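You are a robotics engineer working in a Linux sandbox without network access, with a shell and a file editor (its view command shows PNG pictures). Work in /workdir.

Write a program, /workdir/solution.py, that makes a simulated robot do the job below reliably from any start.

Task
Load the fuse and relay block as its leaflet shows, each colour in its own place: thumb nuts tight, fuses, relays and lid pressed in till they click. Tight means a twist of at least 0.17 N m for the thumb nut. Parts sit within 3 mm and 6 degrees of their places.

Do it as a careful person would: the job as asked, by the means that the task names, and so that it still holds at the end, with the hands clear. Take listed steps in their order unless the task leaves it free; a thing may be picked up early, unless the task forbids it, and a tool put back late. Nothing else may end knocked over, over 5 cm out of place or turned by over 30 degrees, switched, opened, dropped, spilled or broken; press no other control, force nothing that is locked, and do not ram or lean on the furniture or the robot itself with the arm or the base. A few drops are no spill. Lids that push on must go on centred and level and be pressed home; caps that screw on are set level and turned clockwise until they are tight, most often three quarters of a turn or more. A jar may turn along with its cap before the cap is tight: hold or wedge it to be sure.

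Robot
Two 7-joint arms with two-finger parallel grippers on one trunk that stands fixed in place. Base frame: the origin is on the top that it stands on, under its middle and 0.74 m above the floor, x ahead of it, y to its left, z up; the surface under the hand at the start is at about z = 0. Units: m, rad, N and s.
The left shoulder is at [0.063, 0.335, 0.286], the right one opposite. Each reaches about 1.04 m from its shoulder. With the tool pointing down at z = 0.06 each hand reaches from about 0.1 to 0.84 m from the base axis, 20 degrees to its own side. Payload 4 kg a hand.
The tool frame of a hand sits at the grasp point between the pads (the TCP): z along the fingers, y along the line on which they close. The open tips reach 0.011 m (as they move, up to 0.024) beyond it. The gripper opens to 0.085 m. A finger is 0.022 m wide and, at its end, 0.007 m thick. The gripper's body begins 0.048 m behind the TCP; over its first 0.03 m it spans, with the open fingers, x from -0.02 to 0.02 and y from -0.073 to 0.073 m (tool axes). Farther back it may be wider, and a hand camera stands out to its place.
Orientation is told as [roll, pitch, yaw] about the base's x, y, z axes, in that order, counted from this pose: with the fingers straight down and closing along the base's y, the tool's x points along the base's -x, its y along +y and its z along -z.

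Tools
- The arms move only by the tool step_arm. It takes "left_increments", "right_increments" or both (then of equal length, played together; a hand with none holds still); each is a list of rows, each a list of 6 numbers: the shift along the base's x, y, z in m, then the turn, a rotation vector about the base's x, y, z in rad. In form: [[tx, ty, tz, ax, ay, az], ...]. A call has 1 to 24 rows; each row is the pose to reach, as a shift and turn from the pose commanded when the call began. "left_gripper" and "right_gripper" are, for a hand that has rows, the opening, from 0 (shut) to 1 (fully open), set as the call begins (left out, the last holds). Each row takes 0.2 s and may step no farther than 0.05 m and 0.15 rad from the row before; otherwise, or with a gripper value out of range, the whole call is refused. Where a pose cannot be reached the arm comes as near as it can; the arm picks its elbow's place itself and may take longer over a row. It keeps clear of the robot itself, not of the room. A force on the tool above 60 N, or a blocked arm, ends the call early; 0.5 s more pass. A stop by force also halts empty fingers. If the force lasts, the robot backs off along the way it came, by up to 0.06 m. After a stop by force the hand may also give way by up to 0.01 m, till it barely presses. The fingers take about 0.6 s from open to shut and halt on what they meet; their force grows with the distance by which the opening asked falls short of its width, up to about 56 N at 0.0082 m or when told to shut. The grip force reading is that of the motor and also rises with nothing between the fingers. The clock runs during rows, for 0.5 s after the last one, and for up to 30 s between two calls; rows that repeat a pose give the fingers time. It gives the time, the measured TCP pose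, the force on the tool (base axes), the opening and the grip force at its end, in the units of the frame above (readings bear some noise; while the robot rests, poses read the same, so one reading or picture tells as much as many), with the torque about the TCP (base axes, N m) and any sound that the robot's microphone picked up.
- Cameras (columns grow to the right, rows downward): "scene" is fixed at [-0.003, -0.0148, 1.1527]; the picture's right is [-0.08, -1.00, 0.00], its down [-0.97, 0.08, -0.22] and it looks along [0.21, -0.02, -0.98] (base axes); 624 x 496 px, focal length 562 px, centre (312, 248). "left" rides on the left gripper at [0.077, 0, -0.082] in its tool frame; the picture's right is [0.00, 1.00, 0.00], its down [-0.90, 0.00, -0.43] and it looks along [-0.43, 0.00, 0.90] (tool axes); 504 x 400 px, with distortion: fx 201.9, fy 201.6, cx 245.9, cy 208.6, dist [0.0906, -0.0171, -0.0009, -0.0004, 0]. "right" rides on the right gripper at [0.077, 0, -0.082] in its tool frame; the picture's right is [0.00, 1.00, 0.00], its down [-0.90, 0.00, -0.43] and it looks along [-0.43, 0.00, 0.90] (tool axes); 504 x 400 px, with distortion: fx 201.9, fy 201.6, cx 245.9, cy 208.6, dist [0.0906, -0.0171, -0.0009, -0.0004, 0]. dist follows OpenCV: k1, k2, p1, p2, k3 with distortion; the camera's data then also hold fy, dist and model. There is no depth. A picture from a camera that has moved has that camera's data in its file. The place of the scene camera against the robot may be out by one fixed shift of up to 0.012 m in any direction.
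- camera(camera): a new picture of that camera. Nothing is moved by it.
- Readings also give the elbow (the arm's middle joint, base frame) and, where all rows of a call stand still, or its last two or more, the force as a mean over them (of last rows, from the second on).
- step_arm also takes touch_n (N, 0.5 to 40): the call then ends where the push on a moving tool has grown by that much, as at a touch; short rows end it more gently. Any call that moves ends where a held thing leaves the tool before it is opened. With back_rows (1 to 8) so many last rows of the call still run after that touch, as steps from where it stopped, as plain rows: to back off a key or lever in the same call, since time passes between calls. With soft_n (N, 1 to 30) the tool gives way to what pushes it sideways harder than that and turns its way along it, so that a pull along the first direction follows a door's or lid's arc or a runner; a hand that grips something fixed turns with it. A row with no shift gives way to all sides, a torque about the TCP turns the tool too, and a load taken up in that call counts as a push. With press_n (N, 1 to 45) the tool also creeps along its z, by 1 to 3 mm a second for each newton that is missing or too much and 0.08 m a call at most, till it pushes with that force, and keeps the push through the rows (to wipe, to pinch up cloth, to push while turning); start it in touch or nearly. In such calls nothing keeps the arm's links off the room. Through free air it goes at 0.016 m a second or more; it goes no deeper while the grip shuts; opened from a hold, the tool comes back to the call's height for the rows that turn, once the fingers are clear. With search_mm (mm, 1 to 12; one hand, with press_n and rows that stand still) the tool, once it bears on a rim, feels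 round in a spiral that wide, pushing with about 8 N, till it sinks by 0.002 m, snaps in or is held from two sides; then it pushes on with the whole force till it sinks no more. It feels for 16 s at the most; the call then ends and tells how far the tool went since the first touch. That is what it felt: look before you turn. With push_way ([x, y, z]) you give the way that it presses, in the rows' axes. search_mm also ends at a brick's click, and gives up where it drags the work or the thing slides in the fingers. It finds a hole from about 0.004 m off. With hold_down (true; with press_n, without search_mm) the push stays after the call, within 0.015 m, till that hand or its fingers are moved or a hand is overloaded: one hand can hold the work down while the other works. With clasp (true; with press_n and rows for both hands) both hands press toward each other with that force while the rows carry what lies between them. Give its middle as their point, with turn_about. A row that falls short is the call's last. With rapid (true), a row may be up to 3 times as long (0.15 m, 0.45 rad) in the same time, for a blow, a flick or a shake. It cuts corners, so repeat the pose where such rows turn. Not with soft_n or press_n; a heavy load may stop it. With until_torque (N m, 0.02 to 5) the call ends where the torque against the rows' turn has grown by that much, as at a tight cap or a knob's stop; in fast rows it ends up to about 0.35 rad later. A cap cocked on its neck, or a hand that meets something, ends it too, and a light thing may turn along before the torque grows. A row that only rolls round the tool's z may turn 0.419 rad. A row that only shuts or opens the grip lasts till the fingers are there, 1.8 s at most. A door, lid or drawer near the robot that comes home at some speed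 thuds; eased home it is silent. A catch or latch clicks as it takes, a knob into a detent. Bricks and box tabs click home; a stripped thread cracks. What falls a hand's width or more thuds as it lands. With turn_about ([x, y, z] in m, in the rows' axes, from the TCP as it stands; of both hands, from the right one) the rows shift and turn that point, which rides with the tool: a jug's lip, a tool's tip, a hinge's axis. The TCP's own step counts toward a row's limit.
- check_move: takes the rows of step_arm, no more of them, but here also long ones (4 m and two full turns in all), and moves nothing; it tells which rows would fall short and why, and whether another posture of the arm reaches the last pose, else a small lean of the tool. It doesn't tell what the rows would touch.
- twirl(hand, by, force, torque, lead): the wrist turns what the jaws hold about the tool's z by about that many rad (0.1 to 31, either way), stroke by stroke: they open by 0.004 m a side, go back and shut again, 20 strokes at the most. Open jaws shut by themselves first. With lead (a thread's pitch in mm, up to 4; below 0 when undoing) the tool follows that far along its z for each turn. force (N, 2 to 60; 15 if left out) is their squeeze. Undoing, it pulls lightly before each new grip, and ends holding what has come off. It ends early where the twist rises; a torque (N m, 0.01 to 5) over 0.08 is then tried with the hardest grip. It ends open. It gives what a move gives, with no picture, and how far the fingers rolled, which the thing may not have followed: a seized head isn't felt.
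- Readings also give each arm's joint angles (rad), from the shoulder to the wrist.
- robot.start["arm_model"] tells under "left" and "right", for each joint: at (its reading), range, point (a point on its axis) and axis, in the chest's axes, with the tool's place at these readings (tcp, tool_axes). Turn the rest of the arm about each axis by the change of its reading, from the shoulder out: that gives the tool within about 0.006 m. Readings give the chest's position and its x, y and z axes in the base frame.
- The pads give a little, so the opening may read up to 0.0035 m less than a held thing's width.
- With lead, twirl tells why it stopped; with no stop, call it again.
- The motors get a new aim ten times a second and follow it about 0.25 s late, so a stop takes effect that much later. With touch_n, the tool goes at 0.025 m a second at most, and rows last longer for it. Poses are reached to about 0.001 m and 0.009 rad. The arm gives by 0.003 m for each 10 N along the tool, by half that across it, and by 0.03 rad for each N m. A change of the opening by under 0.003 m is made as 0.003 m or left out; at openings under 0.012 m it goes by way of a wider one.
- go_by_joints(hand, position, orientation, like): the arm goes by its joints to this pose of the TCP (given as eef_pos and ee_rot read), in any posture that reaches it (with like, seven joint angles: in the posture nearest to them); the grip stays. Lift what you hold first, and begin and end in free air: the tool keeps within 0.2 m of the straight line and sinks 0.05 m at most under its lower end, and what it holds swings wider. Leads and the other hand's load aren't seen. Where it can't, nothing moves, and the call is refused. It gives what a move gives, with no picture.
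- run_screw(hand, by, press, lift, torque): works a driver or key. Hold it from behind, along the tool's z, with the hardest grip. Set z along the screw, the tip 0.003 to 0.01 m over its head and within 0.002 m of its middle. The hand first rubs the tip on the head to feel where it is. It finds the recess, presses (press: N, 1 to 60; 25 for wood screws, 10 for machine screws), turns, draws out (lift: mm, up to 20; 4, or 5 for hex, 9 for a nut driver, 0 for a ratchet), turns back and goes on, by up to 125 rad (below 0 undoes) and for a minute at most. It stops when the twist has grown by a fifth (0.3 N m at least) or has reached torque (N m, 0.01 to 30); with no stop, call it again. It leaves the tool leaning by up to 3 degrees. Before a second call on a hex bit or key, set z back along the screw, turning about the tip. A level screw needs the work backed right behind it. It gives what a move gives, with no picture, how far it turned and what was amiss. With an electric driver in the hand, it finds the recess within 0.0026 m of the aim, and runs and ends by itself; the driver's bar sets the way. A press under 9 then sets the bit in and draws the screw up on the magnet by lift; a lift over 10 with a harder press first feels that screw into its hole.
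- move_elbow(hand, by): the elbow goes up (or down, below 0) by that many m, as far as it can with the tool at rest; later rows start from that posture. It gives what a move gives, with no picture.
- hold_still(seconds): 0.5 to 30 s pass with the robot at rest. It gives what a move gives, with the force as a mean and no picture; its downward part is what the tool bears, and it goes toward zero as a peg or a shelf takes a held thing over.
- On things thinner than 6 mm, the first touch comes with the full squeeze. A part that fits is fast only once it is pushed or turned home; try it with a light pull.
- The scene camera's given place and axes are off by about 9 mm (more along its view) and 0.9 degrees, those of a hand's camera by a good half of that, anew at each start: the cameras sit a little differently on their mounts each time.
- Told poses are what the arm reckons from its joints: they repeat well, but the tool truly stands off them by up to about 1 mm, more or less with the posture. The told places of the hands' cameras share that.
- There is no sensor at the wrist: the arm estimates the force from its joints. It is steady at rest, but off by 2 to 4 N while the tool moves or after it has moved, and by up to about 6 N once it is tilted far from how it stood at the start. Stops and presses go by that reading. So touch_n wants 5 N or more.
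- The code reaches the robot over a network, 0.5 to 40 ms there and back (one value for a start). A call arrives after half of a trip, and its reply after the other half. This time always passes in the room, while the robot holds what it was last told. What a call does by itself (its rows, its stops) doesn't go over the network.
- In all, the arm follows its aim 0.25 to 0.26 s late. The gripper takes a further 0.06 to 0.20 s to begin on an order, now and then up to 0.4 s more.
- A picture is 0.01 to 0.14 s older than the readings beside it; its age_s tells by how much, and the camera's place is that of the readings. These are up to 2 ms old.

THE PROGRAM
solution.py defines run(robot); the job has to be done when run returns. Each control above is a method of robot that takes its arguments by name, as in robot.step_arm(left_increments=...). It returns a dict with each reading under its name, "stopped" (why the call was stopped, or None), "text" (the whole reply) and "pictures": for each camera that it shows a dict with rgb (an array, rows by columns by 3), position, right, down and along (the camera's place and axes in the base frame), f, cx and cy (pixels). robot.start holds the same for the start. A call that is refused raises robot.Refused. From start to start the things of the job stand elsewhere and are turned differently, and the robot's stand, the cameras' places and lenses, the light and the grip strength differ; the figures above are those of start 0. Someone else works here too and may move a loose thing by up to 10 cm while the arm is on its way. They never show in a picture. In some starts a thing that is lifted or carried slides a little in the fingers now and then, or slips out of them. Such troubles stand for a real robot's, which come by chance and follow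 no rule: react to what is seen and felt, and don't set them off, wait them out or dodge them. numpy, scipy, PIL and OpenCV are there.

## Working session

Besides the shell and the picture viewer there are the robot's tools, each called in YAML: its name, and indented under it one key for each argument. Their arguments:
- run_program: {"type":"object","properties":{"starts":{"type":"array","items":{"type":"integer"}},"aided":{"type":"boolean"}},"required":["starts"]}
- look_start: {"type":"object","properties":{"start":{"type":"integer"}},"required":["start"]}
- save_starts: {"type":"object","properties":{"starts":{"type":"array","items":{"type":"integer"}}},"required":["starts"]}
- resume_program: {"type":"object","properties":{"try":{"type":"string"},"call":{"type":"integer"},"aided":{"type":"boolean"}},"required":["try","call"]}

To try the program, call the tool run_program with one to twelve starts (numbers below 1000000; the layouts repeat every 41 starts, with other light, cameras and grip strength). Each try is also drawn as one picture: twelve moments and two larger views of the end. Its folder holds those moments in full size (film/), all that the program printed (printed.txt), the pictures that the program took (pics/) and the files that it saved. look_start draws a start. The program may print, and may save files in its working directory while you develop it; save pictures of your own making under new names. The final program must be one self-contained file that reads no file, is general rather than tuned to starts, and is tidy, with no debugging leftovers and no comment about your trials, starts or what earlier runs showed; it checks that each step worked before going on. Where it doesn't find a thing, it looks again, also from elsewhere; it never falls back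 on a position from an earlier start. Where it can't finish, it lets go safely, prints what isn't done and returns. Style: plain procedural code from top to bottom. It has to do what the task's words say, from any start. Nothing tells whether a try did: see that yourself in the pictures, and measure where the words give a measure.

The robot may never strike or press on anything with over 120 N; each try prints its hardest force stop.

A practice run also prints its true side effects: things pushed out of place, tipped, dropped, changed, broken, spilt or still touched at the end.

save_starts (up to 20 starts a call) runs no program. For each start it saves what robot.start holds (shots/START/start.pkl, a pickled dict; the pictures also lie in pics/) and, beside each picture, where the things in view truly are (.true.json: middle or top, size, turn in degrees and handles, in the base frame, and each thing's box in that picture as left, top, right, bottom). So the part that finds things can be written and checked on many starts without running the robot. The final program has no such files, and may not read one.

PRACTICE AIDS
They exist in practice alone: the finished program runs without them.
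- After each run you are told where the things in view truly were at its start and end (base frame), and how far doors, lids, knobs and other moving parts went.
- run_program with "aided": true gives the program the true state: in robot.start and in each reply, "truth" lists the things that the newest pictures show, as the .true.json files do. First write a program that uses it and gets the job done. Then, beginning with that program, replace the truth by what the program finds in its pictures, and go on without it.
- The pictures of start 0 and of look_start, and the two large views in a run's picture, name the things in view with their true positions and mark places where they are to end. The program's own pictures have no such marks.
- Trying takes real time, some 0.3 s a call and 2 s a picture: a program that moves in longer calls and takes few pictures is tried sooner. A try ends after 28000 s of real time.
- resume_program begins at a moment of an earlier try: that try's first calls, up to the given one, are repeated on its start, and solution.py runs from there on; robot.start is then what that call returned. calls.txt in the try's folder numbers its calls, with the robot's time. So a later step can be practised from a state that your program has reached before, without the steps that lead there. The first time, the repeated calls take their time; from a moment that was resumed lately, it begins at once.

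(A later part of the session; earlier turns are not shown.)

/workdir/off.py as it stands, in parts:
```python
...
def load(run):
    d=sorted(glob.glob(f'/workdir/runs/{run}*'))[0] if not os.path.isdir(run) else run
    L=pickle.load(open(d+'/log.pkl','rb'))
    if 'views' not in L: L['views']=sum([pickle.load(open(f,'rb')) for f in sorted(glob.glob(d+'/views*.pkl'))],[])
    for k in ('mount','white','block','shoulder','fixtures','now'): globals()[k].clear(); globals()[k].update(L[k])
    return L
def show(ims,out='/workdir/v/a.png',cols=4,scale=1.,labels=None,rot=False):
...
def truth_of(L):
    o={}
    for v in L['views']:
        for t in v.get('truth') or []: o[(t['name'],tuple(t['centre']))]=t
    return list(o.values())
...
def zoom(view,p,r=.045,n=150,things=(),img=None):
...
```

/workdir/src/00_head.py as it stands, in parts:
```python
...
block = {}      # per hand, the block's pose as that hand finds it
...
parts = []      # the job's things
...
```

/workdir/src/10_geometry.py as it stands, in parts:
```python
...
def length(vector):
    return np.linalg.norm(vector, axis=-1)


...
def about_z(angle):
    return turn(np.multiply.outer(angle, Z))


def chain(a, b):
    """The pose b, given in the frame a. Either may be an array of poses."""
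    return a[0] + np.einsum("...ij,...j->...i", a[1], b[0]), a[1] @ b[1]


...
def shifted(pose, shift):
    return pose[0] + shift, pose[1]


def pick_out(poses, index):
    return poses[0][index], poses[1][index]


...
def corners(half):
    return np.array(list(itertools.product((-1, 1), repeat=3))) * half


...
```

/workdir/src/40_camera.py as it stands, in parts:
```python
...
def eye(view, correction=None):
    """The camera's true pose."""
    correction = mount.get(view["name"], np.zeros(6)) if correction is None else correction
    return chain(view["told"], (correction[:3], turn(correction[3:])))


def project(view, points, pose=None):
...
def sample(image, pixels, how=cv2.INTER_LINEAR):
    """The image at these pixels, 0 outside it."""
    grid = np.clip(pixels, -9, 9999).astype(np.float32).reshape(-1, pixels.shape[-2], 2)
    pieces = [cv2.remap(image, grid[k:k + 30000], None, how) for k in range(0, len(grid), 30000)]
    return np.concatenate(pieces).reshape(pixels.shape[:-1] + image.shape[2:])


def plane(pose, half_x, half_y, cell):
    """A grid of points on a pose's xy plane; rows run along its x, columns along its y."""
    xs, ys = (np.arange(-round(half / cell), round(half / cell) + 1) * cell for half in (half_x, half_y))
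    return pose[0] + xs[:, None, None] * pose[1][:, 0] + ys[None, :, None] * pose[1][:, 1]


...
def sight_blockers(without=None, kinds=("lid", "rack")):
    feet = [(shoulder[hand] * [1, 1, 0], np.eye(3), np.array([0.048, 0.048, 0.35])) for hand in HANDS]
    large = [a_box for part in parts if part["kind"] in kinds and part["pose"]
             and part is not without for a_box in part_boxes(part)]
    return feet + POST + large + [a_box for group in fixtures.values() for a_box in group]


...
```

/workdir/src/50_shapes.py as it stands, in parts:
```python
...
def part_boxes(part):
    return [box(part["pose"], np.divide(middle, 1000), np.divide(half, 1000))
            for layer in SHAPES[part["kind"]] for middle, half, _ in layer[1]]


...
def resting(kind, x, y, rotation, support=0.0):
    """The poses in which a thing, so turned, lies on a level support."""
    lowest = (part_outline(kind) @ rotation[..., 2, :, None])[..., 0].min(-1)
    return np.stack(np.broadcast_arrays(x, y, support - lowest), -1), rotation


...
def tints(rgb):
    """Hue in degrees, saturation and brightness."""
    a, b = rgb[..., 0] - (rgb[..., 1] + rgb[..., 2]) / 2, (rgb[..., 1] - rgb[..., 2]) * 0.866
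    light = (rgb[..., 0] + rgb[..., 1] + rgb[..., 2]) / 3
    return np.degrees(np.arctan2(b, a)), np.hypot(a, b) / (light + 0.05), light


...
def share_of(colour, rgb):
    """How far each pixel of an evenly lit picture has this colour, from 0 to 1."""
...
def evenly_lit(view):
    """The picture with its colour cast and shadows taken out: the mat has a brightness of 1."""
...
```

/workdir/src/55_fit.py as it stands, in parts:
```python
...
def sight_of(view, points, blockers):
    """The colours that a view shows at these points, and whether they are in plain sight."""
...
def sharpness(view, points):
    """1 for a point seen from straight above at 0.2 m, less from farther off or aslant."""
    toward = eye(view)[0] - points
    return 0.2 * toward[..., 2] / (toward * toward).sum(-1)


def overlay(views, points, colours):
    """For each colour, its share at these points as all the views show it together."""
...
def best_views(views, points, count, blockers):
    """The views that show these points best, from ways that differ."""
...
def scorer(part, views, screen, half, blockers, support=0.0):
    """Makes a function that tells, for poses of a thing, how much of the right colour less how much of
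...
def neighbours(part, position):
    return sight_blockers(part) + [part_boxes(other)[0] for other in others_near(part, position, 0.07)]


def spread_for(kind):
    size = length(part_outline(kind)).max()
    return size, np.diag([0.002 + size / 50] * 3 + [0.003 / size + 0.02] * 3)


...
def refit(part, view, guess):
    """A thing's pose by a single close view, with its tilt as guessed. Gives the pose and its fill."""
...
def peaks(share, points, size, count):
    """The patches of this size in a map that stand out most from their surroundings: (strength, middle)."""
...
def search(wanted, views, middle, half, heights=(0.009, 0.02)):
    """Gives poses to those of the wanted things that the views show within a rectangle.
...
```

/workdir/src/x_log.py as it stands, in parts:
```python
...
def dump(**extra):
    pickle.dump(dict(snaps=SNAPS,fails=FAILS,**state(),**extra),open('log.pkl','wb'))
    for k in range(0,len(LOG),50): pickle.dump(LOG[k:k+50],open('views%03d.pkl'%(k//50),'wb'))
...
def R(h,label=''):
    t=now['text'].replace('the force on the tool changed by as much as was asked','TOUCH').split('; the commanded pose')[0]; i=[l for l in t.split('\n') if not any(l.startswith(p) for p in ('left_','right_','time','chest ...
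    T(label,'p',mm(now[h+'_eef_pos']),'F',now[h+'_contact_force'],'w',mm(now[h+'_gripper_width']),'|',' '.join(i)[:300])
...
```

run_program:
  starts: [70,63,62,75,76,77,78,79]
  aided: true

```text
start 70: the program ran to its end; ended at 248 s after 132 calls; force stops 0; side effects: none; picture: runs/038_start70/film.png
truly, at the start (base frame, m): main fuse middle [0.193, 0.242, 0.007], turned 178.0 degrees; maxi fuse middle [0.554, -0.234, 0.005], turned -129.0 degrees; maxi fuse middle [0.268, -0.086, 0.005], turned -132.0 degrees; maxi fuse middle [0.45, -0.048, 0.005], turned 147.0 degrees; maxi fuse middle [0.194, 0.103, 0.005], turned 163.0 degrees; maxi fuse middle [0.196, -0.03, 0.005], turned 11.0 degrees; maxi fuse middle [0.174, -0.103, 0.005], turned 147.0 degrees; maxi fuse middle [0.05, -0.134, 0.005], turned 8.0 degrees; maxi fuse middle [0.112, 0.034, 0.005], turned 110.0 degrees; plug-in relay middle [0.381, -0.099, 0.011], turned -72.0 degrees; plug-in relay middle [0.431, 0.036, 0.011], turned 178.0 degrees; plug-in relay middle [0.393, -0.443, 0.011], turned 124.0 degrees; plug-in relay middle [0.53, -0.373, 0.011], turned 12.0 degrees; plug-in relay middle [0.447, -0.112, 0.011], turned -72.0 degrees; plug-in relay middle [0.209, -0.397, 0.011], turned 117.0 degrees; thumb nut middle [0.089, 0.104, 0.013], turned -1.0 degrees
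truly, at the end (base frame, m): main fuse middle [0.193, 0.242, 0.007], turned 178.0 degrees; maxi fuse middle [0.554, -0.234, 0.005], turned -129.0 degrees; maxi fuse middle [0.268, -0.086, 0.005], turned -132.0 degrees; maxi fuse middle [0.45, -0.048, 0.005], turned 147.0 degrees; maxi fuse middle [0.194, 0.103, 0.005], turned 163.0 degrees; maxi fuse middle [0.196, -0.03, 0.005], turned 11.0 degrees; maxi fuse middle [0.174, -0.103, 0.005], turned 147.0 degrees; maxi fuse middle [0.05, -0.134, 0.005], turned 8.0 degrees; maxi fuse middle [0.112, 0.034, 0.005], turned 110.0 degrees; plug-in relay middle [0.381, -0.099, 0.011], turned -72.0 degrees; plug-in relay middle [0.431, 0.036, 0.011], turned 178.0 degrees; plug-in relay middle [0.393, -0.443, 0.011], turned 124.0 degrees; plug-in relay middle [0.53, -0.373, 0.011], turned 12.0 degrees; plug-in relay middle [0.447, -0.112, 0.011], turned -72.0 degrees; plug-in relay middle [0.209, -0.397, 0.011], turned 117.0 degrees; thumb nut middle [0.089, 0.104, 0.013], turned -1.0 degrees
Not done: orange main fuse, red thumb nut, red thumb nut, green fuse, blue fuse, red fuse, yellow fuse, red fuse, green fuse, yellow fuse, blue fuse, black relay, purple relay, purple relay, teal relay, teal relay, black relay, grey lid

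start 63: the program ran to its end; ended at 239 s after 133 calls; force stops 0; side effects: none; picture: runs/038_start63/film.png
truly, at the start (base frame, m): main fuse middle [0.4, 0.309, 0.007], turned -55.0 degrees; maxi fuse middle [0.539, -0.321, 0.005], turned 63.0 degrees; maxi fuse middle [0.202, 0.168, 0.005], turned -174.0 degrees; maxi fuse middle [0.283, -0.005, 0.005], turned -114.0 degrees; maxi fuse middle [0.159, 0.102, 0.005], turned -27.0 degrees; maxi fuse middle [0.388, -0.317, 0.005], turned -32.0 degrees; maxi fuse middle [0.447, 0.024, 0.005], turned -95.0 degrees; plug-in relay middle [0.617, -0.119, 0.011], turned -64.0 degrees; plug-in relay middle [0.468, -0.3, 0.011], turned 10.0 degrees; plug-in relay middle [0.218, 0.092, 0.011], turned -154.0 degrees; plug-in relay middle [0.463, 0.105, 0.011], turned -70.0 degrees; plug-in relay middle [0.546, -0.094, 0.011], turned 37.0 degrees; thumb nut middle [0.131, 0.466, 0.013], turned -174.0 degrees; thumb nut middle [0.182, 0.315, 0.013], turned 73.0 degrees; fuse block lid middle [0.349, 0.553, 0.036], turned 15.0 degrees; relay board middle [0.445, -0.14, 0.008], turned -90.0 degrees
truly, at the end (base frame, m): main fuse middle [0.4, 0.309, 0.007], turned -55.0 degrees; maxi fuse middle [0.104, 0.006, 0.005], turned 56.0 degrees; maxi fuse middle [0.539, -0.321, 0.005], turned 63.0 degrees; maxi fuse middle [0.202, 0.168, 0.005], turned -174.0 degrees; maxi fuse middle [0.283, -0.005, 0.005], turned -114.0 degrees; maxi fuse middle [0.159, 0.102, 0.005], turned -27.0 degrees; maxi fuse middle [0.388, -0.317, 0.005], turned -32.0 degrees; maxi fuse middle [0.124, -0.181, 0.005], turned -77.0 degrees; maxi fuse middle [0.447, 0.024, 0.005], turned -95.0 degrees; plug-in relay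 middle [0.617, -0.119, 0.011], turned -64.0 degrees; plug-in relay middle [0.468, -0.3, 0.011], turned 10.0 degrees; plug-in relay middle [0.218, 0.092, 0.011], turned -154.0 degrees; plug-in relay middle [0.13, -0.091, 0.011], turned 132.0 degrees; plug-in relay middle [0.463, 0.105, 0.011], turned -70.0 degrees; plug-in relay middle [0.546, -0.094, 0.011], turned 37.0 degrees; thumb nut middle [0.131, 0.466, 0.013], turned -174.0 degrees
Not done: orange main fuse, red thumb nut, red thumb nut, green fuse, blue fuse, red fuse, yellow fuse, red fuse, green fuse, yellow fuse, blue fuse, black relay, purple relay, purple relay, teal relay, teal relay, black relay, grey lid

start 62: the program ran to its end; ended at 233 s after 127 calls; force stops 0; side effects: none; picture: runs/038_start62/film.png
truly, at the start (base frame, m): main fuse middle [0.249, 0.41, 0.007], turned -148.0 degrees; maxi fuse middle [0.121, -0.24, 0.005], turned 78.0 degrees; maxi fuse middle [0.121, -0.185, 0.005], turned 10.0 degrees; maxi fuse middle [0.315, -0.378, 0.005], turned -134.0 degrees; maxi fuse middle [0.537, -0.285, 0.005], turned -136.0 degrees; maxi fuse middle [0.45, -0.096, 0.005], turned -92.0 degrees; maxi fuse middle [0.408, -0.396, 0.005], turned 53.0 degrees; maxi fuse middle [0.148, -0.058, 0.005], turned 35.0 degrees; maxi fuse middle [0.435, 0.025, 0.005], turned 106.0 degrees; plug-in relay middle [0.584, -0.209, 0.011], turned -163.0 degrees; plug-in relay middle [0.394, -0.116, 0.011], turned 86.0 degrees; plug-in relay middle [0.48, -0.041, 0.011], turned -119.0 degrees; plug-in relay middle [0.515, -0.376, 0.011], turned 39.0 degrees; plug-in relay middle [0.266, -0.086, 0.011], turned -124.0 degrees; plug-in relay middle [0.196, -0.401, 0.011],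 turned 56.0 degrees; thumb nut middle [0.174, 0.033, 0.013], turned 33.0 degrees
truly, at the end (base frame, m): main fuse middle [0.249, 0.41, 0.007], turned -148.0 degrees; maxi fuse middle [0.121, -0.24, 0.005], turned 78.0 degrees; maxi fuse middle [0.121, -0.185, 0.005], turned 10.0 degrees; maxi fuse middle [0.315, -0.378, 0.005], turned -134.0 degrees; maxi fuse middle [0.537, -0.285, 0.005], turned -136.0 degrees; maxi fuse middle [0.45, -0.096, 0.005], turned -92.0 degrees; maxi fuse middle [0.408, -0.396, 0.005], turned 53.0 degrees; maxi fuse middle [0.148, -0.058, 0.005], turned 35.0 degrees; maxi fuse middle [0.435, 0.025, 0.005], turned 106.0 degrees; plug-in relay middle [0.584, -0.209, 0.011], turned -163.0 degrees; plug-in relay middle [0.394, -0.116, 0.011], turned 86.0 degrees; plug-in relay middle [0.48, -0.041, 0.011], turned -119.0 degrees; plug-in relay middle [0.515, -0.376, 0.011], turned 39.0 degrees; plug-in relay middle [0.266, -0.086, 0.011], turned -124.0 degrees; plug-in relay middle [0.196, -0.401, 0.011], turned 56.0 degrees; thumb nut middle [0.174, 0.033, 0.013], turned 33.0 degrees
Not done: orange main fuse, red thumb nut, red thumb nut, green fuse, blue fuse, red fuse, yellow fuse, red fuse, green fuse, yellow fuse, blue fuse, black relay, purple relay, purple relay, teal relay, teal relay, black relay, grey lid

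start 75: the program ran to its end; ended at 230 s after 128 calls; force stops 0; side effects: none; picture: runs/038_start75/film.png
truly, at the start (base frame, m): main fuse middle [0.119, 0.543, 0.007], turned 98.0 degrees; maxi fuse middle [0.11, -0.09, 0.005], turned 86.0 degrees; maxi fuse middle [0.147, -0.21, 0.005], turned 102.0 degrees; maxi fuse middle [0.18, 0.068, 0.005], turned 88.0 degrees; maxi fuse middle [0.199, 0.166, 0.005], turned -107.0 degrees; maxi fuse middle [0.437, 0.127, 0.005], turned 154.0 degrees; maxi fuse middle [0.201, -0.138, 0.005], turned 110.0 degrees; maxi fuse middle [0.128, 0.172, 0.005], turned 16.0 degrees; maxi fuse middle [0.236, -0.029, 0.005], turned -125.0 degrees; plug-in relay middle [0.151, -0.018, 0.011], turned 166.0 degrees; plug-in relay middle [0.394, -0.294, 0.011], turned -82.0 degrees; plug-in relay middle [0.484, 0.224, 0.011], turned -77.0 degrees; plug-in relay middle [0.441, 0.018, 0.011], turned -179.0 degrees; plug-in relay middle [0.543, -0.104, 0.011], turned 130.0 degrees; plug-in relay middle [0.563, -0.18, 0.011], turned 117.0 degrees; thumb nut middle [0.229, 0.334, 0.013], turned -67.0 degrees
truly, at the end (base frame, m): maxi fuse middle [0.11, -0.09, 0.005], turned 86.0 degrees; maxi fuse middle [0.147, -0.21, 0.005], turned 102.0 degrees; maxi fuse middle [0.18, 0.068, 0.005], turned 88.0 degrees; maxi fuse middle [0.199, 0.166, 0.005], turned -107.0 degrees; maxi fuse middle [0.437, 0.127, 0.005], turned 154.0 degrees; maxi fuse middle [0.201, -0.138, 0.005], turned 110.0 degrees; maxi fuse middle [0.128, 0.172, 0.005], turned 16.0 degrees; maxi fuse middle [0.236, -0.029, 0.005], turned -125.0 degrees; plug-in relay middle [0.151, -0.018, 0.011], turned 166.0 degrees; plug-in relay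 middle [0.394, -0.294, 0.011], turned -82.0 degrees; plug-in relay middle [0.484, 0.224, 0.011], turned -77.0 degrees; plug-in relay middle [0.441, 0.018, 0.011], turned -179.0 degrees; plug-in relay middle [0.543, -0.104, 0.011], turned 130.0 degrees; plug-in relay middle [0.563, -0.18, 0.011], turned 117.0 degrees; thumb nut middle [0.229, 0.334, 0.013], turned -67.0 degrees; thumb nut middle [0.153, 0.326, 0.013], turned 156.0 degrees
Not done: orange main fuse, red thumb nut, red thumb nut, green fuse, blue fuse, red fuse, yellow fuse, red fuse, green fuse, yellow fuse, blue fuse, black relay, purple relay, purple relay, teal relay, teal relay, black relay, grey lid

start 76: the program ran to its end; ended at 235 s after 124 calls; force stops 0; side effects: none; picture: runs/038_start76/film.png
truly, at the start (base frame, m): main fuse middle [0.237, 0.259, 0.007], turned 82.0 degrees; maxi fuse middle [0.554, -0.361, 0.005], turned 88.0 degrees; maxi fuse middle [0.428, -0.42, 0.005], turned -14.0 degrees; maxi fuse middle [0.22, 0.078, 0.005], turned -140.0 degrees; maxi fuse middle [0.426, -0.02, 0.005], turned -90.0 degrees; maxi fuse middle [0.098, -0.248, 0.005], turned -81.0 degrees; maxi fuse middle [0.159, -0.128, 0.005], turned 19.0 degrees; maxi fuse middle [0.218, -0.085, 0.005], turned -73.0 degrees; maxi fuse middle [0.469, -0.104, 0.005], turned 120.0 degrees; plug-in relay middle [0.152, -0.051, 0.011], turned -149.0 degrees; plug-in relay middle [0.279, -0.397, 0.011], turned -70.0 degrees; plug-in relay middle [0.354, -0.399, 0.011], turned -122.0 degrees; plug-in relay middle [0.626, -0.217, 0.011], turned 66.0 degrees; plug-in relay middle [0.538, -0.265, 0.011], turned 160.0 degrees; plug-in relay middle [0.5, 0.08, 0.011], turned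 -74.0 degrees; thumb nut middle [0.252, 0.405, 0.013], turned -89.0 degrees
truly, at the end (base frame, m): main fuse middle [0.237, 0.259, 0.007], turned 82.0 degrees; maxi fuse middle [0.554, -0.361, 0.005], turned 88.0 degrees; maxi fuse middle [0.428, -0.42, 0.005], turned -14.0 degrees; maxi fuse middle [0.22, 0.078, 0.005], turned -140.0 degrees; maxi fuse middle [0.426, -0.02, 0.005], turned -90.0 degrees; maxi fuse middle [0.098, -0.248, 0.005], turned -81.0 degrees; maxi fuse middle [0.159, -0.128, 0.005], turned 19.0 degrees; maxi fuse middle [0.218, -0.085, 0.005], turned -73.0 degrees; maxi fuse middle [0.469, -0.104, 0.005], turned 120.0 degrees; plug-in relay middle [0.152, -0.051, 0.011], turned -149.0 degrees; plug-in relay middle [0.279, -0.397, 0.011], turned -70.0 degrees; plug-in relay middle [0.354, -0.399, 0.011], turned -122.0 degrees; plug-in relay middle [0.626, -0.217, 0.011], turned 66.0 degrees; plug-in relay middle [0.538, -0.265, 0.011], turned 160.0 degrees; plug-in relay middle [0.5, 0.08, 0.011], turned -74.0 degrees; thumb nut middle [0.252, 0.405, 0.013], turned -89.0 degrees
Not done: orange main fuse, red thumb nut, red thumb nut, green fuse, blue fuse, red fuse, yellow fuse, red fuse, green fuse, yellow fuse, blue fuse, black relay, purple relay, purple relay, teal relay, teal relay, black relay, grey lid

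start 77: the program ran to its end; ended at 223 s after 123 calls; force stops 0; side effects: none; picture: runs/038_start77/film.png
truly, at the start (base frame, m): main fuse middle [0.468, 0.175, 0.007], turned 52.0 degrees; maxi fuse middle [0.422, -0.098, 0.005], turned 56.0 degrees; maxi fuse middle [0.661, -0.275, 0.005], turned 1.0 degrees; maxi fuse middle [0.356, -0.377, 0.005], turned 135.0 degrees; maxi fuse middle [0.252, -0.085, 0.005], turned -168.0 degrees; maxi fuse middle [0.376, -0.295, 0.005], turned -2.0 degrees; maxi fuse middle [0.174, 0.011, 0.005], turned 10.0 degrees; maxi fuse middle [0.473, 0.085, 0.005], turned -104.0 degrees; maxi fuse middle [0.163, -0.298, 0.005], turned 113.0 degrees; plug-in relay middle [0.188, -0.044, 0.011], turned 81.0 degrees; plug-in relay middle [0.253, -0.44, 0.011], turned 39.0 degrees; plug-in relay middle [0.459, -0.386, 0.011], turned 95.0 degrees; plug-in relay middle [0.101, -0.082, 0.011], turned -61.0 degrees; plug-in relay middle [0.183, -0.125, 0.011], turned -145.0 degrees; plug-in relay middle [0.489, -0.065, 0.011], turned 64.0 degrees; thumb nut middle [0.32, 0.258, 0.013], turned 144.0 degrees
truly, at the end (base frame, m): main fuse middle [0.468, 0.175, 0.007], turned 52.0 degrees; maxi fuse middle [0.422, -0.098, 0.005], turned 56.0 degrees; maxi fuse middle [0.661, -0.275, 0.005], turned 1.0 degrees; maxi fuse middle [0.356, -0.377, 0.005], turned 135.0 degrees; maxi fuse middle [0.252, -0.085, 0.005], turned -168.0 degrees; maxi fuse middle [0.376, -0.295, 0.005], turned -2.0 degrees; maxi fuse middle [0.174, 0.011, 0.005], turned 10.0 degrees; maxi fuse middle [0.473, 0.085, 0.005], turned -104.0 degrees; maxi fuse middle [0.163, -0.298, 0.005], turned 113.0 degrees; plug-in relay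 middle [0.188, -0.044, 0.011], turned 81.0 degrees; plug-in relay middle [0.253, -0.44, 0.011], turned 39.0 degrees; plug-in relay middle [0.459, -0.386, 0.011], turned 95.0 degrees; plug-in relay middle [0.101, -0.082, 0.011], turned -61.0 degrees; plug-in relay middle [0.183, -0.125, 0.011], turned -145.0 degrees; plug-in relay middle [0.489, -0.065, 0.011], turned 64.0 degrees; thumb nut middle [0.118, 0.446, 0.013], turned 12.0 degrees
Not done: orange main fuse, red thumb nut, red thumb nut, green fuse, blue fuse, red fuse, yellow fuse, red fuse, green fuse, yellow fuse, blue fuse, black relay, purple relay, purple relay, teal relay, teal relay, black relay, grey lid

start 78: the program ran to its end; ended at 243 s after 126 calls; force stops 0; side effects: none; picture: runs/038_start78/film.png
truly, at the start (base frame, m): main fuse middle [0.078, 0.205, 0.007], turned -113.0 degrees; maxi fuse middle [0.561, -0.382, 0.005], turned 113.0 degrees; maxi fuse middle [0.076, -0.051, 0.005], turned 106.0 degrees; maxi fuse middle [0.365, 0.164, 0.005], turned -84.0 degrees; maxi fuse middle [0.435, -0.135, 0.005], turned 9.0 degrees; maxi fuse middle [0.094, -0.184, 0.005], turned -40.0 degrees; maxi fuse middle [0.369, -0.138, 0.005], turned 35.0 degrees; maxi fuse middle [0.489, -0.26, 0.005], turned -40.0 degrees; maxi fuse middle [0.152, -0.112, 0.005], turned -19.0 degrees; plug-in relay middle [0.44, -0.02, 0.011], turned -7.0 degrees; plug-in relay middle [0.345, -0.425, 0.011], turned 64.0 degrees; plug-in relay middle [0.195, -0.435, 0.011], turned 144.0 degrees; plug-in relay middle [0.378, -0.024, 0.011], turned -165.0 degrees; plug-in relay middle [0.554, -0.285, 0.011], turned -39.0 degrees; plug-in relay middle [0.241, -0.133, 0.011], turned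 -114.0 degrees; thumb nut middle [0.114, 0.016, 0.013], turned -89.0 degrees
truly, at the end (base frame, m): main fuse middle [0.078, 0.205, 0.007], turned -113.0 degrees; maxi fuse middle [0.561, -0.382, 0.005], turned 113.0 degrees; maxi fuse middle [0.076, -0.051, 0.005], turned 106.0 degrees; maxi fuse middle [0.365, 0.164, 0.005], turned -84.0 degrees; maxi fuse middle [0.435, -0.135, 0.005], turned 9.0 degrees; maxi fuse middle [0.094, -0.184, 0.005], turned -40.0 degrees; maxi fuse middle [0.369, -0.138, 0.005], turned 35.0 degrees; maxi fuse middle [0.489, -0.26, 0.005], turned -40.0 degrees; maxi fuse middle [0.152, -0.112, 0.005], turned -19.0 degrees; plug-in relay middle [0.44, -0.02, 0.011], turned -7.0 degrees; plug-in relay middle [0.345, -0.425, 0.011], turned 64.0 degrees; plug-in relay middle [0.195, -0.435, 0.011], turned 144.0 degrees; plug-in relay middle [0.378, -0.024, 0.011], turned -165.0 degrees; plug-in relay middle [0.554, -0.285, 0.011], turned -39.0 degrees; plug-in relay middle [0.241, -0.133, 0.011], turned -114.0 degrees; thumb nut middle [0.114, 0.016, 0.013], turned -89.0 degrees
Not done: orange main fuse, red thumb nut, red thumb nut, green fuse, blue fuse, red fuse, yellow fuse, red fuse, green fuse, yellow fuse, blue fuse, black relay, purple relay, purple relay, teal relay, teal relay, black relay, grey lid

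start 79: the program ran to its end; ended at 237 s after 129 calls; force stops 0; side effects: none; picture: runs/038_start79/film.png
truly, at the start (base frame, m): main fuse middle [0.372, 0.354, 0.007], turned 88.0 degrees; maxi fuse middle [0.418, 0.068, 0.005], turned 24.0 degrees; maxi fuse middle [0.109, -0.174, 0.005], turned 50.0 degrees; maxi fuse middle [0.055, 0.076, 0.005], turned 67.0 degrees; maxi fuse middle [0.322, -0.26, 0.005], turned 152.0 degrees; maxi fuse middle [0.406, 0.129, 0.005], turned -177.0 degrees; maxi fuse middle [0.528, -0.117, 0.005], turned -83.0 degrees; maxi fuse middle [0.359, 0.061, 0.005], turned 145.0 degrees; maxi fuse middle [0.117, -0.261, 0.005], turned 57.0 degrees; plug-in relay middle [0.525, -0.055, 0.011], turned -90.0 degrees; plug-in relay middle [0.268, -0.228, 0.011], turned -2.0 degrees; plug-in relay middle [0.132, 0.121, 0.011], turned 68.0 degrees; plug-in relay middle [0.126, 0.21, 0.011], turned -22.0 degrees; plug-in relay middle [0.163, 0.055, 0.011], turned 6.0 degrees; plug-in relay middle [0.219, 0.06, 0.011], turned -137.0 degrees; thumb nut middle [0.43, 0.353, 0.013], turned 50.0 degrees
truly, at the end (base frame, m): main fuse middle [0.372, 0.354, 0.007], turned 88.0 degrees; maxi fuse middle [0.418, 0.068, 0.005], turned 24.0 degrees; maxi fuse middle [0.109, -0.174, 0.005], turned 50.0 degrees; maxi fuse middle [0.055, 0.076, 0.005], turned 67.0 degrees; maxi fuse middle [0.322, -0.26, 0.005], turned 152.0 degrees; maxi fuse middle [0.406, 0.129, 0.005], turned -177.0 degrees; maxi fuse middle [0.528, -0.117, 0.005], turned -83.0 degrees; maxi fuse middle [0.359, 0.061, 0.005], turned 145.0 degrees; maxi fuse middle [0.117, -0.261, 0.005], turned 57.0 degrees; plug-in relay middle [0.525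, -0.055, 0.011], turned -90.0 degrees; plug-in relay middle [0.268, -0.228, 0.011], turned -2.0 degrees; plug-in relay middle [0.132, 0.121, 0.011], turned 68.0 degrees; plug-in relay middle [0.126, 0.21, 0.011], turned -22.0 degrees; plug-in relay middle [0.163, 0.055, 0.011], turned 6.0 degrees; plug-in relay middle [0.219, 0.06, 0.011], turned -137.0 degrees; thumb nut middle [0.43, 0.353, 0.013], turned 50.0 degrees
Not done: orange main fuse, red thumb nut, red thumb nut, green fuse, blue fuse, red fuse, yellow fuse, red fuse, green fuse, yellow fuse, blue fuse, black relay, purple relay, purple relay, teal relay, teal relay, black relay, grey lid
```

```bash
cd /workdir; for d in runs/038*; do echo $d; grep "None None\|grey lid \[\|!\|Error" $d/trace.txt | cut -c1-200; done
cat > t49.py <<'E'
# first search: print every candidate with score and fill
exec(open('off.py').read())
for run in sys.argv[1:]:
    L=load(run); c,S=L['snaps'][0]; t0=S['now']['time']
    V=[v for v in L['views'] if v['time']<t0 and v['tag'] in('cal','survey')]
    old=S['parts']; parts[:]=[p for p in old if p['kind'] in('rack','lid')]
    new=[dict(p,pose=None) for p in old if p['kind'] not in('rack','lid')]; parts.extend(new)
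    f=fit_thing; R=[]
    def fit_thing(p,views,pos,*a):
        r=f(p,views,pos,*a); R.append((p['colour'],p['kind'],pos,r)); return r
    search(new,V,block['left'][0]+.025*X,(.39,.59)); fit_thing=f
    print(run,'missing',[p['colour']+p['kind'] for p in new if not p['pose']])
    used=[r for r in R if any(p['pose'] is r[3][0] for p in new if p['pose'])]
    print('  used low',[(c,k,round(r[2],2)) for c,k,_,r in used if r[2]<.55])
    print('  unused  ',[(c,k,(pos[:2]*1e3).round().tolist(),round(r[2],2)) for c,k,pos,r in R if not any(r is u[3] for u in used) and r[2]>.1 and all(not p['pose'] or length(p['pose'][0]-r[0][0])>.02 for p in new)])
E
python3 t49.py runs/038_start7[0567] > v/o1.txt & python3 t49.py runs/038_start6* runs/038_start7[89] > v/o2.txt; wait; cat v/o1.txt v/o2.txt | sed 's/np.float64//g'
```

```text
runs/038_start62
[224 c124]    grey lid [445.6, 400.9, 36.0] up[0.0, 0.0, 1.0] None
runs/038_start63
[41 c25]   !elbow step_arm left 61.2 [1.98, 0.75, 0.86, 2.0, 0.01, 0.97, -1.69] [238.2, 79.6, 119.0]
[46 c26]   !elbow move_elbow left 157.0 [1.66, 0.62, 0.36, 1.99, 0.34, 1.02, -2.06] [238.4, 79.5, 117.9]
[231 c130]    grey lid [352.3, 554.0, 36.0] up[0.0, 0.0, 1.0] None
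runs/038_start70
[240 c129]    grey lid [414.3, 386.4, 36.0] up[0.0, 0.0, 1.0] None
runs/038_start75
[86 c49]   !elbow move_elbow right 193.1 [1.69, 0.47, 0.49, 2.43, -0.05, -0.32, -0.76] [239.2, 79.6, 118.6]
[221 c125]    grey lid [454.9, 517.5, 36.0] up[0.0, 0.0, 1.0] None
[221 c125]    orange main fuse None None
runs/038_start76
[226 c121]    grey lid [505.0, 403.7, 36.0] up[0.0, 0.0, 1.0] None
runs/038_start77
[214 c120]    grey lid [462.0, 436.7, 36.0] up[0.0, 0.0, 1.0] None
runs/038_start78
[234 c123]    grey lid [312.7, 419.1, 36.0] up[0.0, 0.0, 1.0] None
[234 c123]    orange main fuse None None
runs/038_start79
[228 c126]    grey lid [301.0, 505.8, 36.0] up[0.0, 0.0, 1.0] None
runs/038_start70 missing []
  used low [('green', 'fuse', (0.33)), ('yellow', 'fuse', (0.49)), ('yellow', 'fuse', (0.49)), ('orange', 'main fuse', (0.48)), ('purple', 'relay', (0.54)), ('purple', 'relay', (0.53))]
  unused   [('black', 'relay', [2.0, 44.0], (0.11))]
runs/038_start75 missing ['orangemain fuse']
  used low [('green', 'fuse', (0.46)), ('red', 'fuse', (0.49)), ('yellow', 'fuse', (0.36)), ('yellow', 'fuse', (0.52)), ('red', 'thumb nut', (0.44)), ('red', 'thumb nut', (0.45))]
  unused   []
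runs/038_start76 missing []
  used low [('orange', 'main fuse', (0.54)), ('black', 'relay', (0.54))]
  unused   [('black', 'relay', [-1.0, 45.0], (0.13))]
runs/038_start77 missing []
  used low [('green', 'fuse', (0.55)), ('purple', 'relay', (0.54))]
  unused   []
runs/038_start62 missing []
  used low [('orange', 'main fuse', (0.5)), ('black', 'relay', (0.51)), ('purple', 'relay', (0.52)), ('teal', 'relay', (0.53))]
  unused   []
runs/038_start63 missing []
  used low [('orange', 'main fuse', (0.55)), ('black', 'relay', (0.55)), ('purple', 'relay', (0.53))]
  unused   []
runs/038_start78 missing ['orangemain fuse']
  used low [('purple', 'relay', (0.54)), ('purple', 'relay', (0.46))]
  unused   [('orange', 'main fuse', [78.0, 208.0], (0.17)), ('orange', 'main fuse', [81.0, 190.0], (0.19))]
runs/038_start79 missing []
  used low [('yellow', 'fuse', (0.41)), ('orange', 'main fuse', (0.41)), ('purple', 'relay', (0.47)), ('red', 'thumb nut', (0.51)), ('red', 'thumb nut', (0.47))]
  unused   []
```

```bash
cd /workdir; cat > t50.py <<'E'
exec(open('off.py').read())
ims=[];lab=[]
for run,pos,yaw in (('038_start78',(.078,.205),-113),('038_start75',(.119,.543),98),('038_start70',(.193,.242),178),('038_start79',(.372,.354),88)):
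    L=load(run); c,S=L['snaps'][0]; parts[:]=S['parts']; V=[v for v in L['views'] if v['tag'] in('cal','survey')]
    pose=resting('main fuse',*pos,about_z(np.radians(yaw)))
    B=best_views(V,pose[0]+corners(np.array([.02,.02,.003])),4,sight_blockers())
    for v in B:
        ims.append(zoom(v,pose[0],.05,150)); lab.append('%.2f'%sharpness(v,pose[0]))
        ims.append(zoom(v,pose[0],.05,150,img=(np.stack([share_of('orange',evenly_lit(v)),share_of('copper',evenly_lit(v)),0*evenly_lit(v)[...,0]],-1)*255).astype(np.uint8))); lab.append('')
        e=sample(evenly_lit(v),project(v,pose[0][None]+.007*Z)); print(run,np.round(tints(e),2).ravel())
    ims+=[ims[0]*0]*(8-2*len(B)); lab+=['']*(8-2*len(B))
show(ims,cols=8,labels=lab)
E
python3 t50.py
```

```text
038_start78 [24.36  0.58  1.1 ]
038_start78 [24.98  0.64  1.1 ]
038_start78 [26.37  0.71  1.04]
038_start78 [29.34  0.79  1.05]
038_start75 [24.22  0.6   1.04]
038_start75 [38.5   0.38  1.02]
038_start75 [26.46  0.85  0.83]
038_start75 [26.21  0.93  1.  ]
038_start70 [21.92  0.8   0.95]
038_start70 [24.45  0.85  1.  ]
038_start70 [23.41  0.8   1.15]
038_start70 [24.03  1.04  0.94]
038_start79 [24.99  0.83  1.08]
038_start79 [26.42  0.84  1.17]
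038_start79 [23.79  0.52  1.33]
038_start79 [21.37  0.19  1.42]
```

View /workdir/v/a.png

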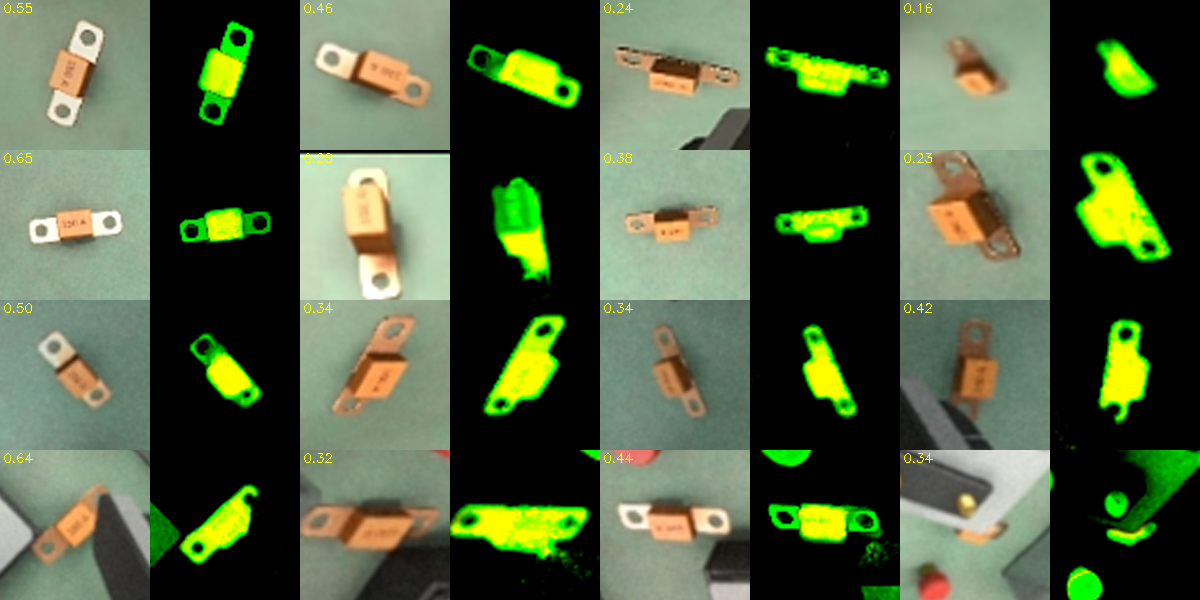

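```bash
cd /workdir; cat > t51.py <<'E'
exec(open('off.py').read())
for run,pos,yaw in (('038_start78',(.078,.205),-113),('038_start75',(.119,.543),98),('038_start70',(.193,.242),178),('038_start79',(.372,.354),88)):
    L=load(run); c,S=L['snaps'][0]; parts[:]=S['parts']; V=[v for v in L['views'] if v['tag'] in('cal','survey')]
    p=[p for p in parts if p['kind']=='main fuse'][0]; p['pose']=None
    pose=resting('main fuse',*pos,about_z(np.radians(yaw))); print(run)
    for h in (.009,.02):
        pts=plane((block['left'][0]+.025*X+h*Z,np.eye(3)),.39,.59,.003); m=overlay(V,pts,['orange'])['orange']
        print('  peaks',[(round(float(s),2),(q[:2]*1e3).round().tolist()) for s,q in peaks(m,pts,.8*.019,3)])
    f=improve
    def improve(*a,**k):
        r=f(*a,**k); print('    improve',(r[0][0]*1e3).round(1),r[0][1][2],np.degrees(np.arctan2(r[0][1][1,0],r[0][1][0,0])).round(),'%.0f %.2f'%(r[1]*1e6,r[2])); return r
    r=fit_thing(p,V,pose[0]); improve=f; print('  fit',r[1:])
E
python3 t51.py
```

```text
038_start78
  peaks [(0.72, [78.0, 208.0]), (0.3, [81.0, 190.0])]
  peaks [(0.62, [84.0, 202.0]), (0.22, [423.0, -287.0]), (0.22, [366.0, -353.0])]
    improve [ 76.7 206.    7. ] [0. 0. 1.] -113.0 272 0.19
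    improve [ 78.6 206.8   9.5] [0. 1. 0.] -113.0 211 0.17
  fit (np.float64(0.00027243364894967046), np.float64(0.1910491060739173))
038_start75
  peaks [(0.61, [122.0, 540.0]), (0.21, [119.0, 558.0]), (0.12, [125.0, 522.0])]
  peaks [(0.58, [122.0, 543.0]), (0.18, [473.0, -201.0]), (0.15, [473.0, -141.0])]
    improve [118.3 545.2   7. ] [0. 0. 1.] 96.0 82 0.06
  fit (np.float64(8.206186062651188e-05), np.float64(0.06152423535233691))
038_start70
  peaks [(0.67, [200.0, 239.0]), (0.53, [182.0, 242.0])]
  peaks [(0.55, [197.0, 233.0]), (0.35, [215.0, 230.0]), (0.24, [413.0, -241.0])]
    improve [193.4 241.7   7. ] [0. 0. 1.] 179.0 681 0.48
    improve [192.8 241.2   9.5] [0. 1. 0.] -178.0 481 0.38
  fit (np.float64(0.0006806963254544676), np.float64(0.47963477007090194))
038_start79
  peaks [(0.69, [372.0, 352.0]), (0.42, [375.0, 370.0]), (0.4, [369.0, 334.0])]
  peaks [(0.61, [369.0, 349.0]), (0.3, [366.0, 331.0]), (0.18, [366.0, -86.0])]
    improve [372.5 354.9   7. ] [0. 0. 1.] 87.0 421 0.31
    improve [371.6 355.1   9.5] [0. 1. 0.] -97.0 279 0.26
  fit (np.float64(0.00042104214640613136), np.float64(0.3117157535432892))
```

```bash
cd /workdir; cat > t52.py <<'E'
exec(open('off.py').read())
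ims=[];lab=[]
for run,pos,yaw in (('038_start78',(.0767,.206),-113),('038_start75',(.1183,.5452),96)):
    L=load(run); c,S=L['snaps'][0]; parts[:]=S['parts']; V=[v for v in L['views'] if v['tag'] in('cal','survey')]
    p=[p for p in parts if p['kind']=='main fuse'][0]; p['pose']=None
    pose=resting('main fuse',*pos,about_z(np.radians(yaw))); print(run)
    size=spread_for('main fuse')[0]; position=np.r_[pos,.009]; blockers=neighbours(p,position)
    for v in best_views(V, position + corners(size * np.array([0.6, 0.6, 0.1])), 4, blockers):
        s=scorer(p,[v],(position,np.eye(3)),1.5*size+.026,blockers)(pick_out(pose,None)); print(v['name'],v['tag'],s[0]/s[1],eye(v)[0])
        ims.append(zoom(v,pose[0],.05,250,[('main fuse',pose)])); lab.append('%.2f'%(s[0]/s[1])[0])
        ims.append(zoom(v,pose[0],.05,250,img=(np.stack([share_of('orange',evenly_lit(v))]*3,-1)*255).astype(np.uint8))); lab.append('')
show(ims,cols=4,labels=lab)
E
python3 t52.py
```

```text
038_start78
right survey [0.16] [0.2  0.18 0.33]
left survey [0.26] [0.13 0.01 0.31]
right cal [0.26] [ 0.34 -0.09  0.23]
left survey [0.02] [0.5  0.52 0.31]
038_start75
left survey [0.1] [0.18 0.57 0.3 ]
right survey [-0.39] [0.25 0.22 0.3 ]
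left survey [0.14] [0.38 0.57 0.3 ]
left survey [0.35] [0.45 0.79 0.33]
```

View /workdir/v/a.png

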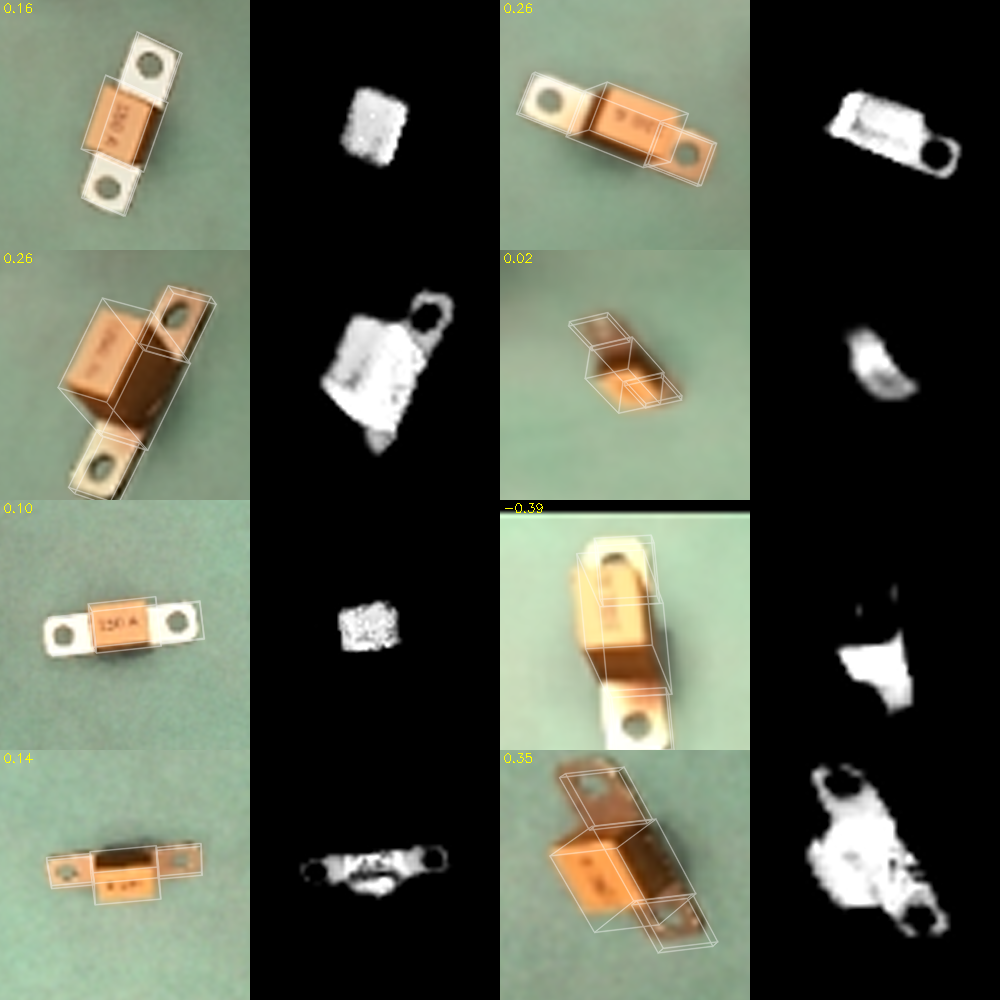

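```bash
cd /workdir; cat > t53.py <<'E'
exec(open('off.py').read())
for run,pos,yaw in (('038_start78',(.0767,.206),-113),('038_start75',(.1183,.5452),96)):
    L=load(run); c,S=L['snaps'][0]; parts[:]=S['parts']; V=[v for v in L['views'] if v['tag'] in('cal','survey')]
    p=[p for p in parts if p['kind']=='main fuse'][0]; p['pose']=None
    pose=resting('main fuse',*pos,about_z(np.radians(yaw))); print(run,white)
    size=spread_for('main fuse')[0]; position=np.r_[pos,.009]; blockers=neighbours(p,position)
    for v in best_views(V, position + corners(size * np.array([0.6, 0.6, 0.1])), 4, blockers):
        top=plane(shifted(pose,.007*Z),.013,.008,.002).reshape(-1,3); tab=np.vstack([plane(chain(pose,(np.array([s*.024,0,-.005]),np.eye(3))),.009,.008,.002).reshape(-1,3) for s in(-1,1)])
        e=lambda P: sample(evenly_lit(v),project(v,P)); raw=lambda P: np.median(sample(v['rgb'],project(v,P)),0)
        r=refit(p,v,pose)
        print('  top',raw(top),np.median(e(top),0),'%.2f'%share_of('orange',e(top)).mean(),'tab',raw(tab),np.median(e(tab),0),'%.2f'%share_of('copper',e(tab)).mean(),'refit',(r[0][0]-pose[0])*1e3,'%.2f'%r[1])
E
python3 t53.py
```

```text
038_start78 {'left': array([0.8 , 0.82, 0.86]), 'right': array([0.85, 0.87, 0.92])}
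  top [226. 170. 119.] [1.63 1.24 0.92] 0.69 tab [227.  220.  197.5] [1.64 1.62 1.53] 0.55 refit [-1.04 -0.64  0.  ] 0.17
  top [243. 173. 113.] [1.63 1.21 0.81] 0.80 tab [218.5 171.  129. ] [1.48 1.21 0.91] 0.60 refit [0.49 0.62 0.  ] 0.26
  top [225. 170. 119.] [1.6  1.23 0.92] 0.61 tab [193. 159. 120.] [1.41 1.19 0.95] 0.63 refit [-0.45  0.43  0.  ] 0.26
  top [235. 175. 107.] [1.53 1.17 0.75] 0.25 tab [157.5 133.   94. ] [1.04 0.9  0.66] 0.83 refit [-0.42  0.1   0.  ] 0.09
038_start75 {'left': array([0.88, 0.87, 0.91]), 'right': array([0.63, 0.63, 0.67])}
  top [250. 186. 125.] [1.59 1.18 0.83] 0.66 tab [237.5 231.  215. ] [1.51 1.47 1.4 ] 0.40 refit [ 0.98 -2.57  0.  ] 0.13
  top [254. 225. 152.] [1.25 1.12 0.81] 0.01 tab [249. 220. 157.] [1.23 1.1  0.84] 0.42 refit [-0.26 -6.09  0.  ] -0.29
  top [243. 181. 108.] [1.43 1.06 0.66] 0.38 tab [191. 161. 120.] [1.14 0.95 0.74] 0.80 refit [0.49 0.03 0.  ] 0.15
  top [231. 159.  82.] [1.54 1.06 0.57] 0.67 tab [146. 113.  81.] [0.97 0.75 0.56] 0.76 refit [-1.2   4.79  0.  ] 0.47
```

```bash
cd /workdir; cat > t54.py <<'E'
exec(open('off.py').read())
D={}
for run in sorted(glob.glob('runs/038_*')):
    L=load(run); c,S=L['snaps'][0]; parts[:]=S['parts']; V=[v for v in L['views'] if v['tag'] in('cal','survey')]
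    T=truth_of(L); t=[t for t in T if t['name']=='main fuse'][0]
    things=[dict(kind='main fuse',colour='orange',pose=resting('main fuse',*t['centre'][:2],about_z(np.radians(t['yaw']))))]+[p for p in parts if p['pose'] and p['kind'] not in('main fuse','lid')]
    for p in things:
        b=part_boxes(p)[0]; k=np.abs(b[1][2]).argmax(); half=b[2]*.6; half[k]=0
        P=b[0]+b[2][k]*Z+(np.random.uniform(-1,1,(40,3))*half)@b[1].T
        for v in V:
            rgb,plain=sight_of(v,P,sight_blockers(p))
            if plain.mean()>.95 and sharpness(v,P[0])>.25:
                h,s,l=[np.median(x) for x in tints(rgb)]; D.setdefault(p['colour'],[]).append((h,s,l,share_of(p['colour'],rgb).mean(),int(run[-2:])))
pickle.dump(D,open('v/D.pkl','wb'))
im=np.full((700,1200,3),255,np.uint8)
col=dict(orange=(0,120,255),wood=(90,90,90),yellow=(0,200,200),red=(0,0,255))
for c,d in D.items():
    d=np.array(d); print(c,len(d),'share pct5,25,50',np.percentile(d[:,3],[5,25,50]),'hue',np.percentile(d[:,0],[5,50,95]),'chroma',np.percentile(d[:,1]*np.maximum(d[:,2],1),[5,50,95]))
    if c in col:
        for h,s,l,_,_ in d: cv2.circle(im,(int((h+10)*15),int(700-s*max(l,1)*450)),3,col[c],-1)
for h in range(0,70,10): cv2.putText(im,str(h),((h+10)*15,695),0,.5,(0,0,0)); cv2.line(im,((h+10)*15,0),((h+10)*15,700),(220,220,220))
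for s in np.arange(.2,1.6,.2): cv2.putText(im,'%.1f'%s,(0,int(700-s*450)),0,.5,(0,0,0)); cv2.line(im,(0,int(700-s*450)),(1200,int(700-s*450)),(220,220,220))
cv2.imwrite('v/a.png',im)
E
python3 t54.py
```

```text
orange 58 share pct5,25,50 [0.77 0.93 0.98] hue [22.1  24.87 28.17] chroma [0.64 0.88 1.2 ]
wood 59 share pct5,25,50 [0.84 1.   1.  ] hue [31.22 33.03 40.31] chroma [0.48 0.61 0.69]
red 246 share pct5,25,50 [0.7 1.  1. ] hue [1.48 2.38 3.71] chroma [0.49 1.13 1.53]
yellow 169 share pct5,25,50 [0.4  0.98 1.  ] hue [47.99 50.76 61.03] chroma [0.62 1.33 1.76]
green 132 share pct5,25,50 [0.71 1.   1.  ] hue [125.6  129.2  130.77] chroma [0.39 0.82 0.89]
blue 140 share pct5,25,50 [0.97 1.   1.  ] hue [-139.66 -137.72 -133.6 ] chroma [0.61 0.98 1.08]
black 123 share pct5,25,50 [0.99 1.   1.  ] hue [-66.94  13.    53.46] chroma [0.01 0.02 0.04]
purple 135 share pct5,25,50 [1. 1. 1.] hue [-90.29 -88.07 -86.71] chroma [0.43 0.57 0.68]
teal 128 share pct5,25,50 [1. 1. 1.] hue [-179.66  177.99  179.64] chroma [0.61 0.85 0.97]
```

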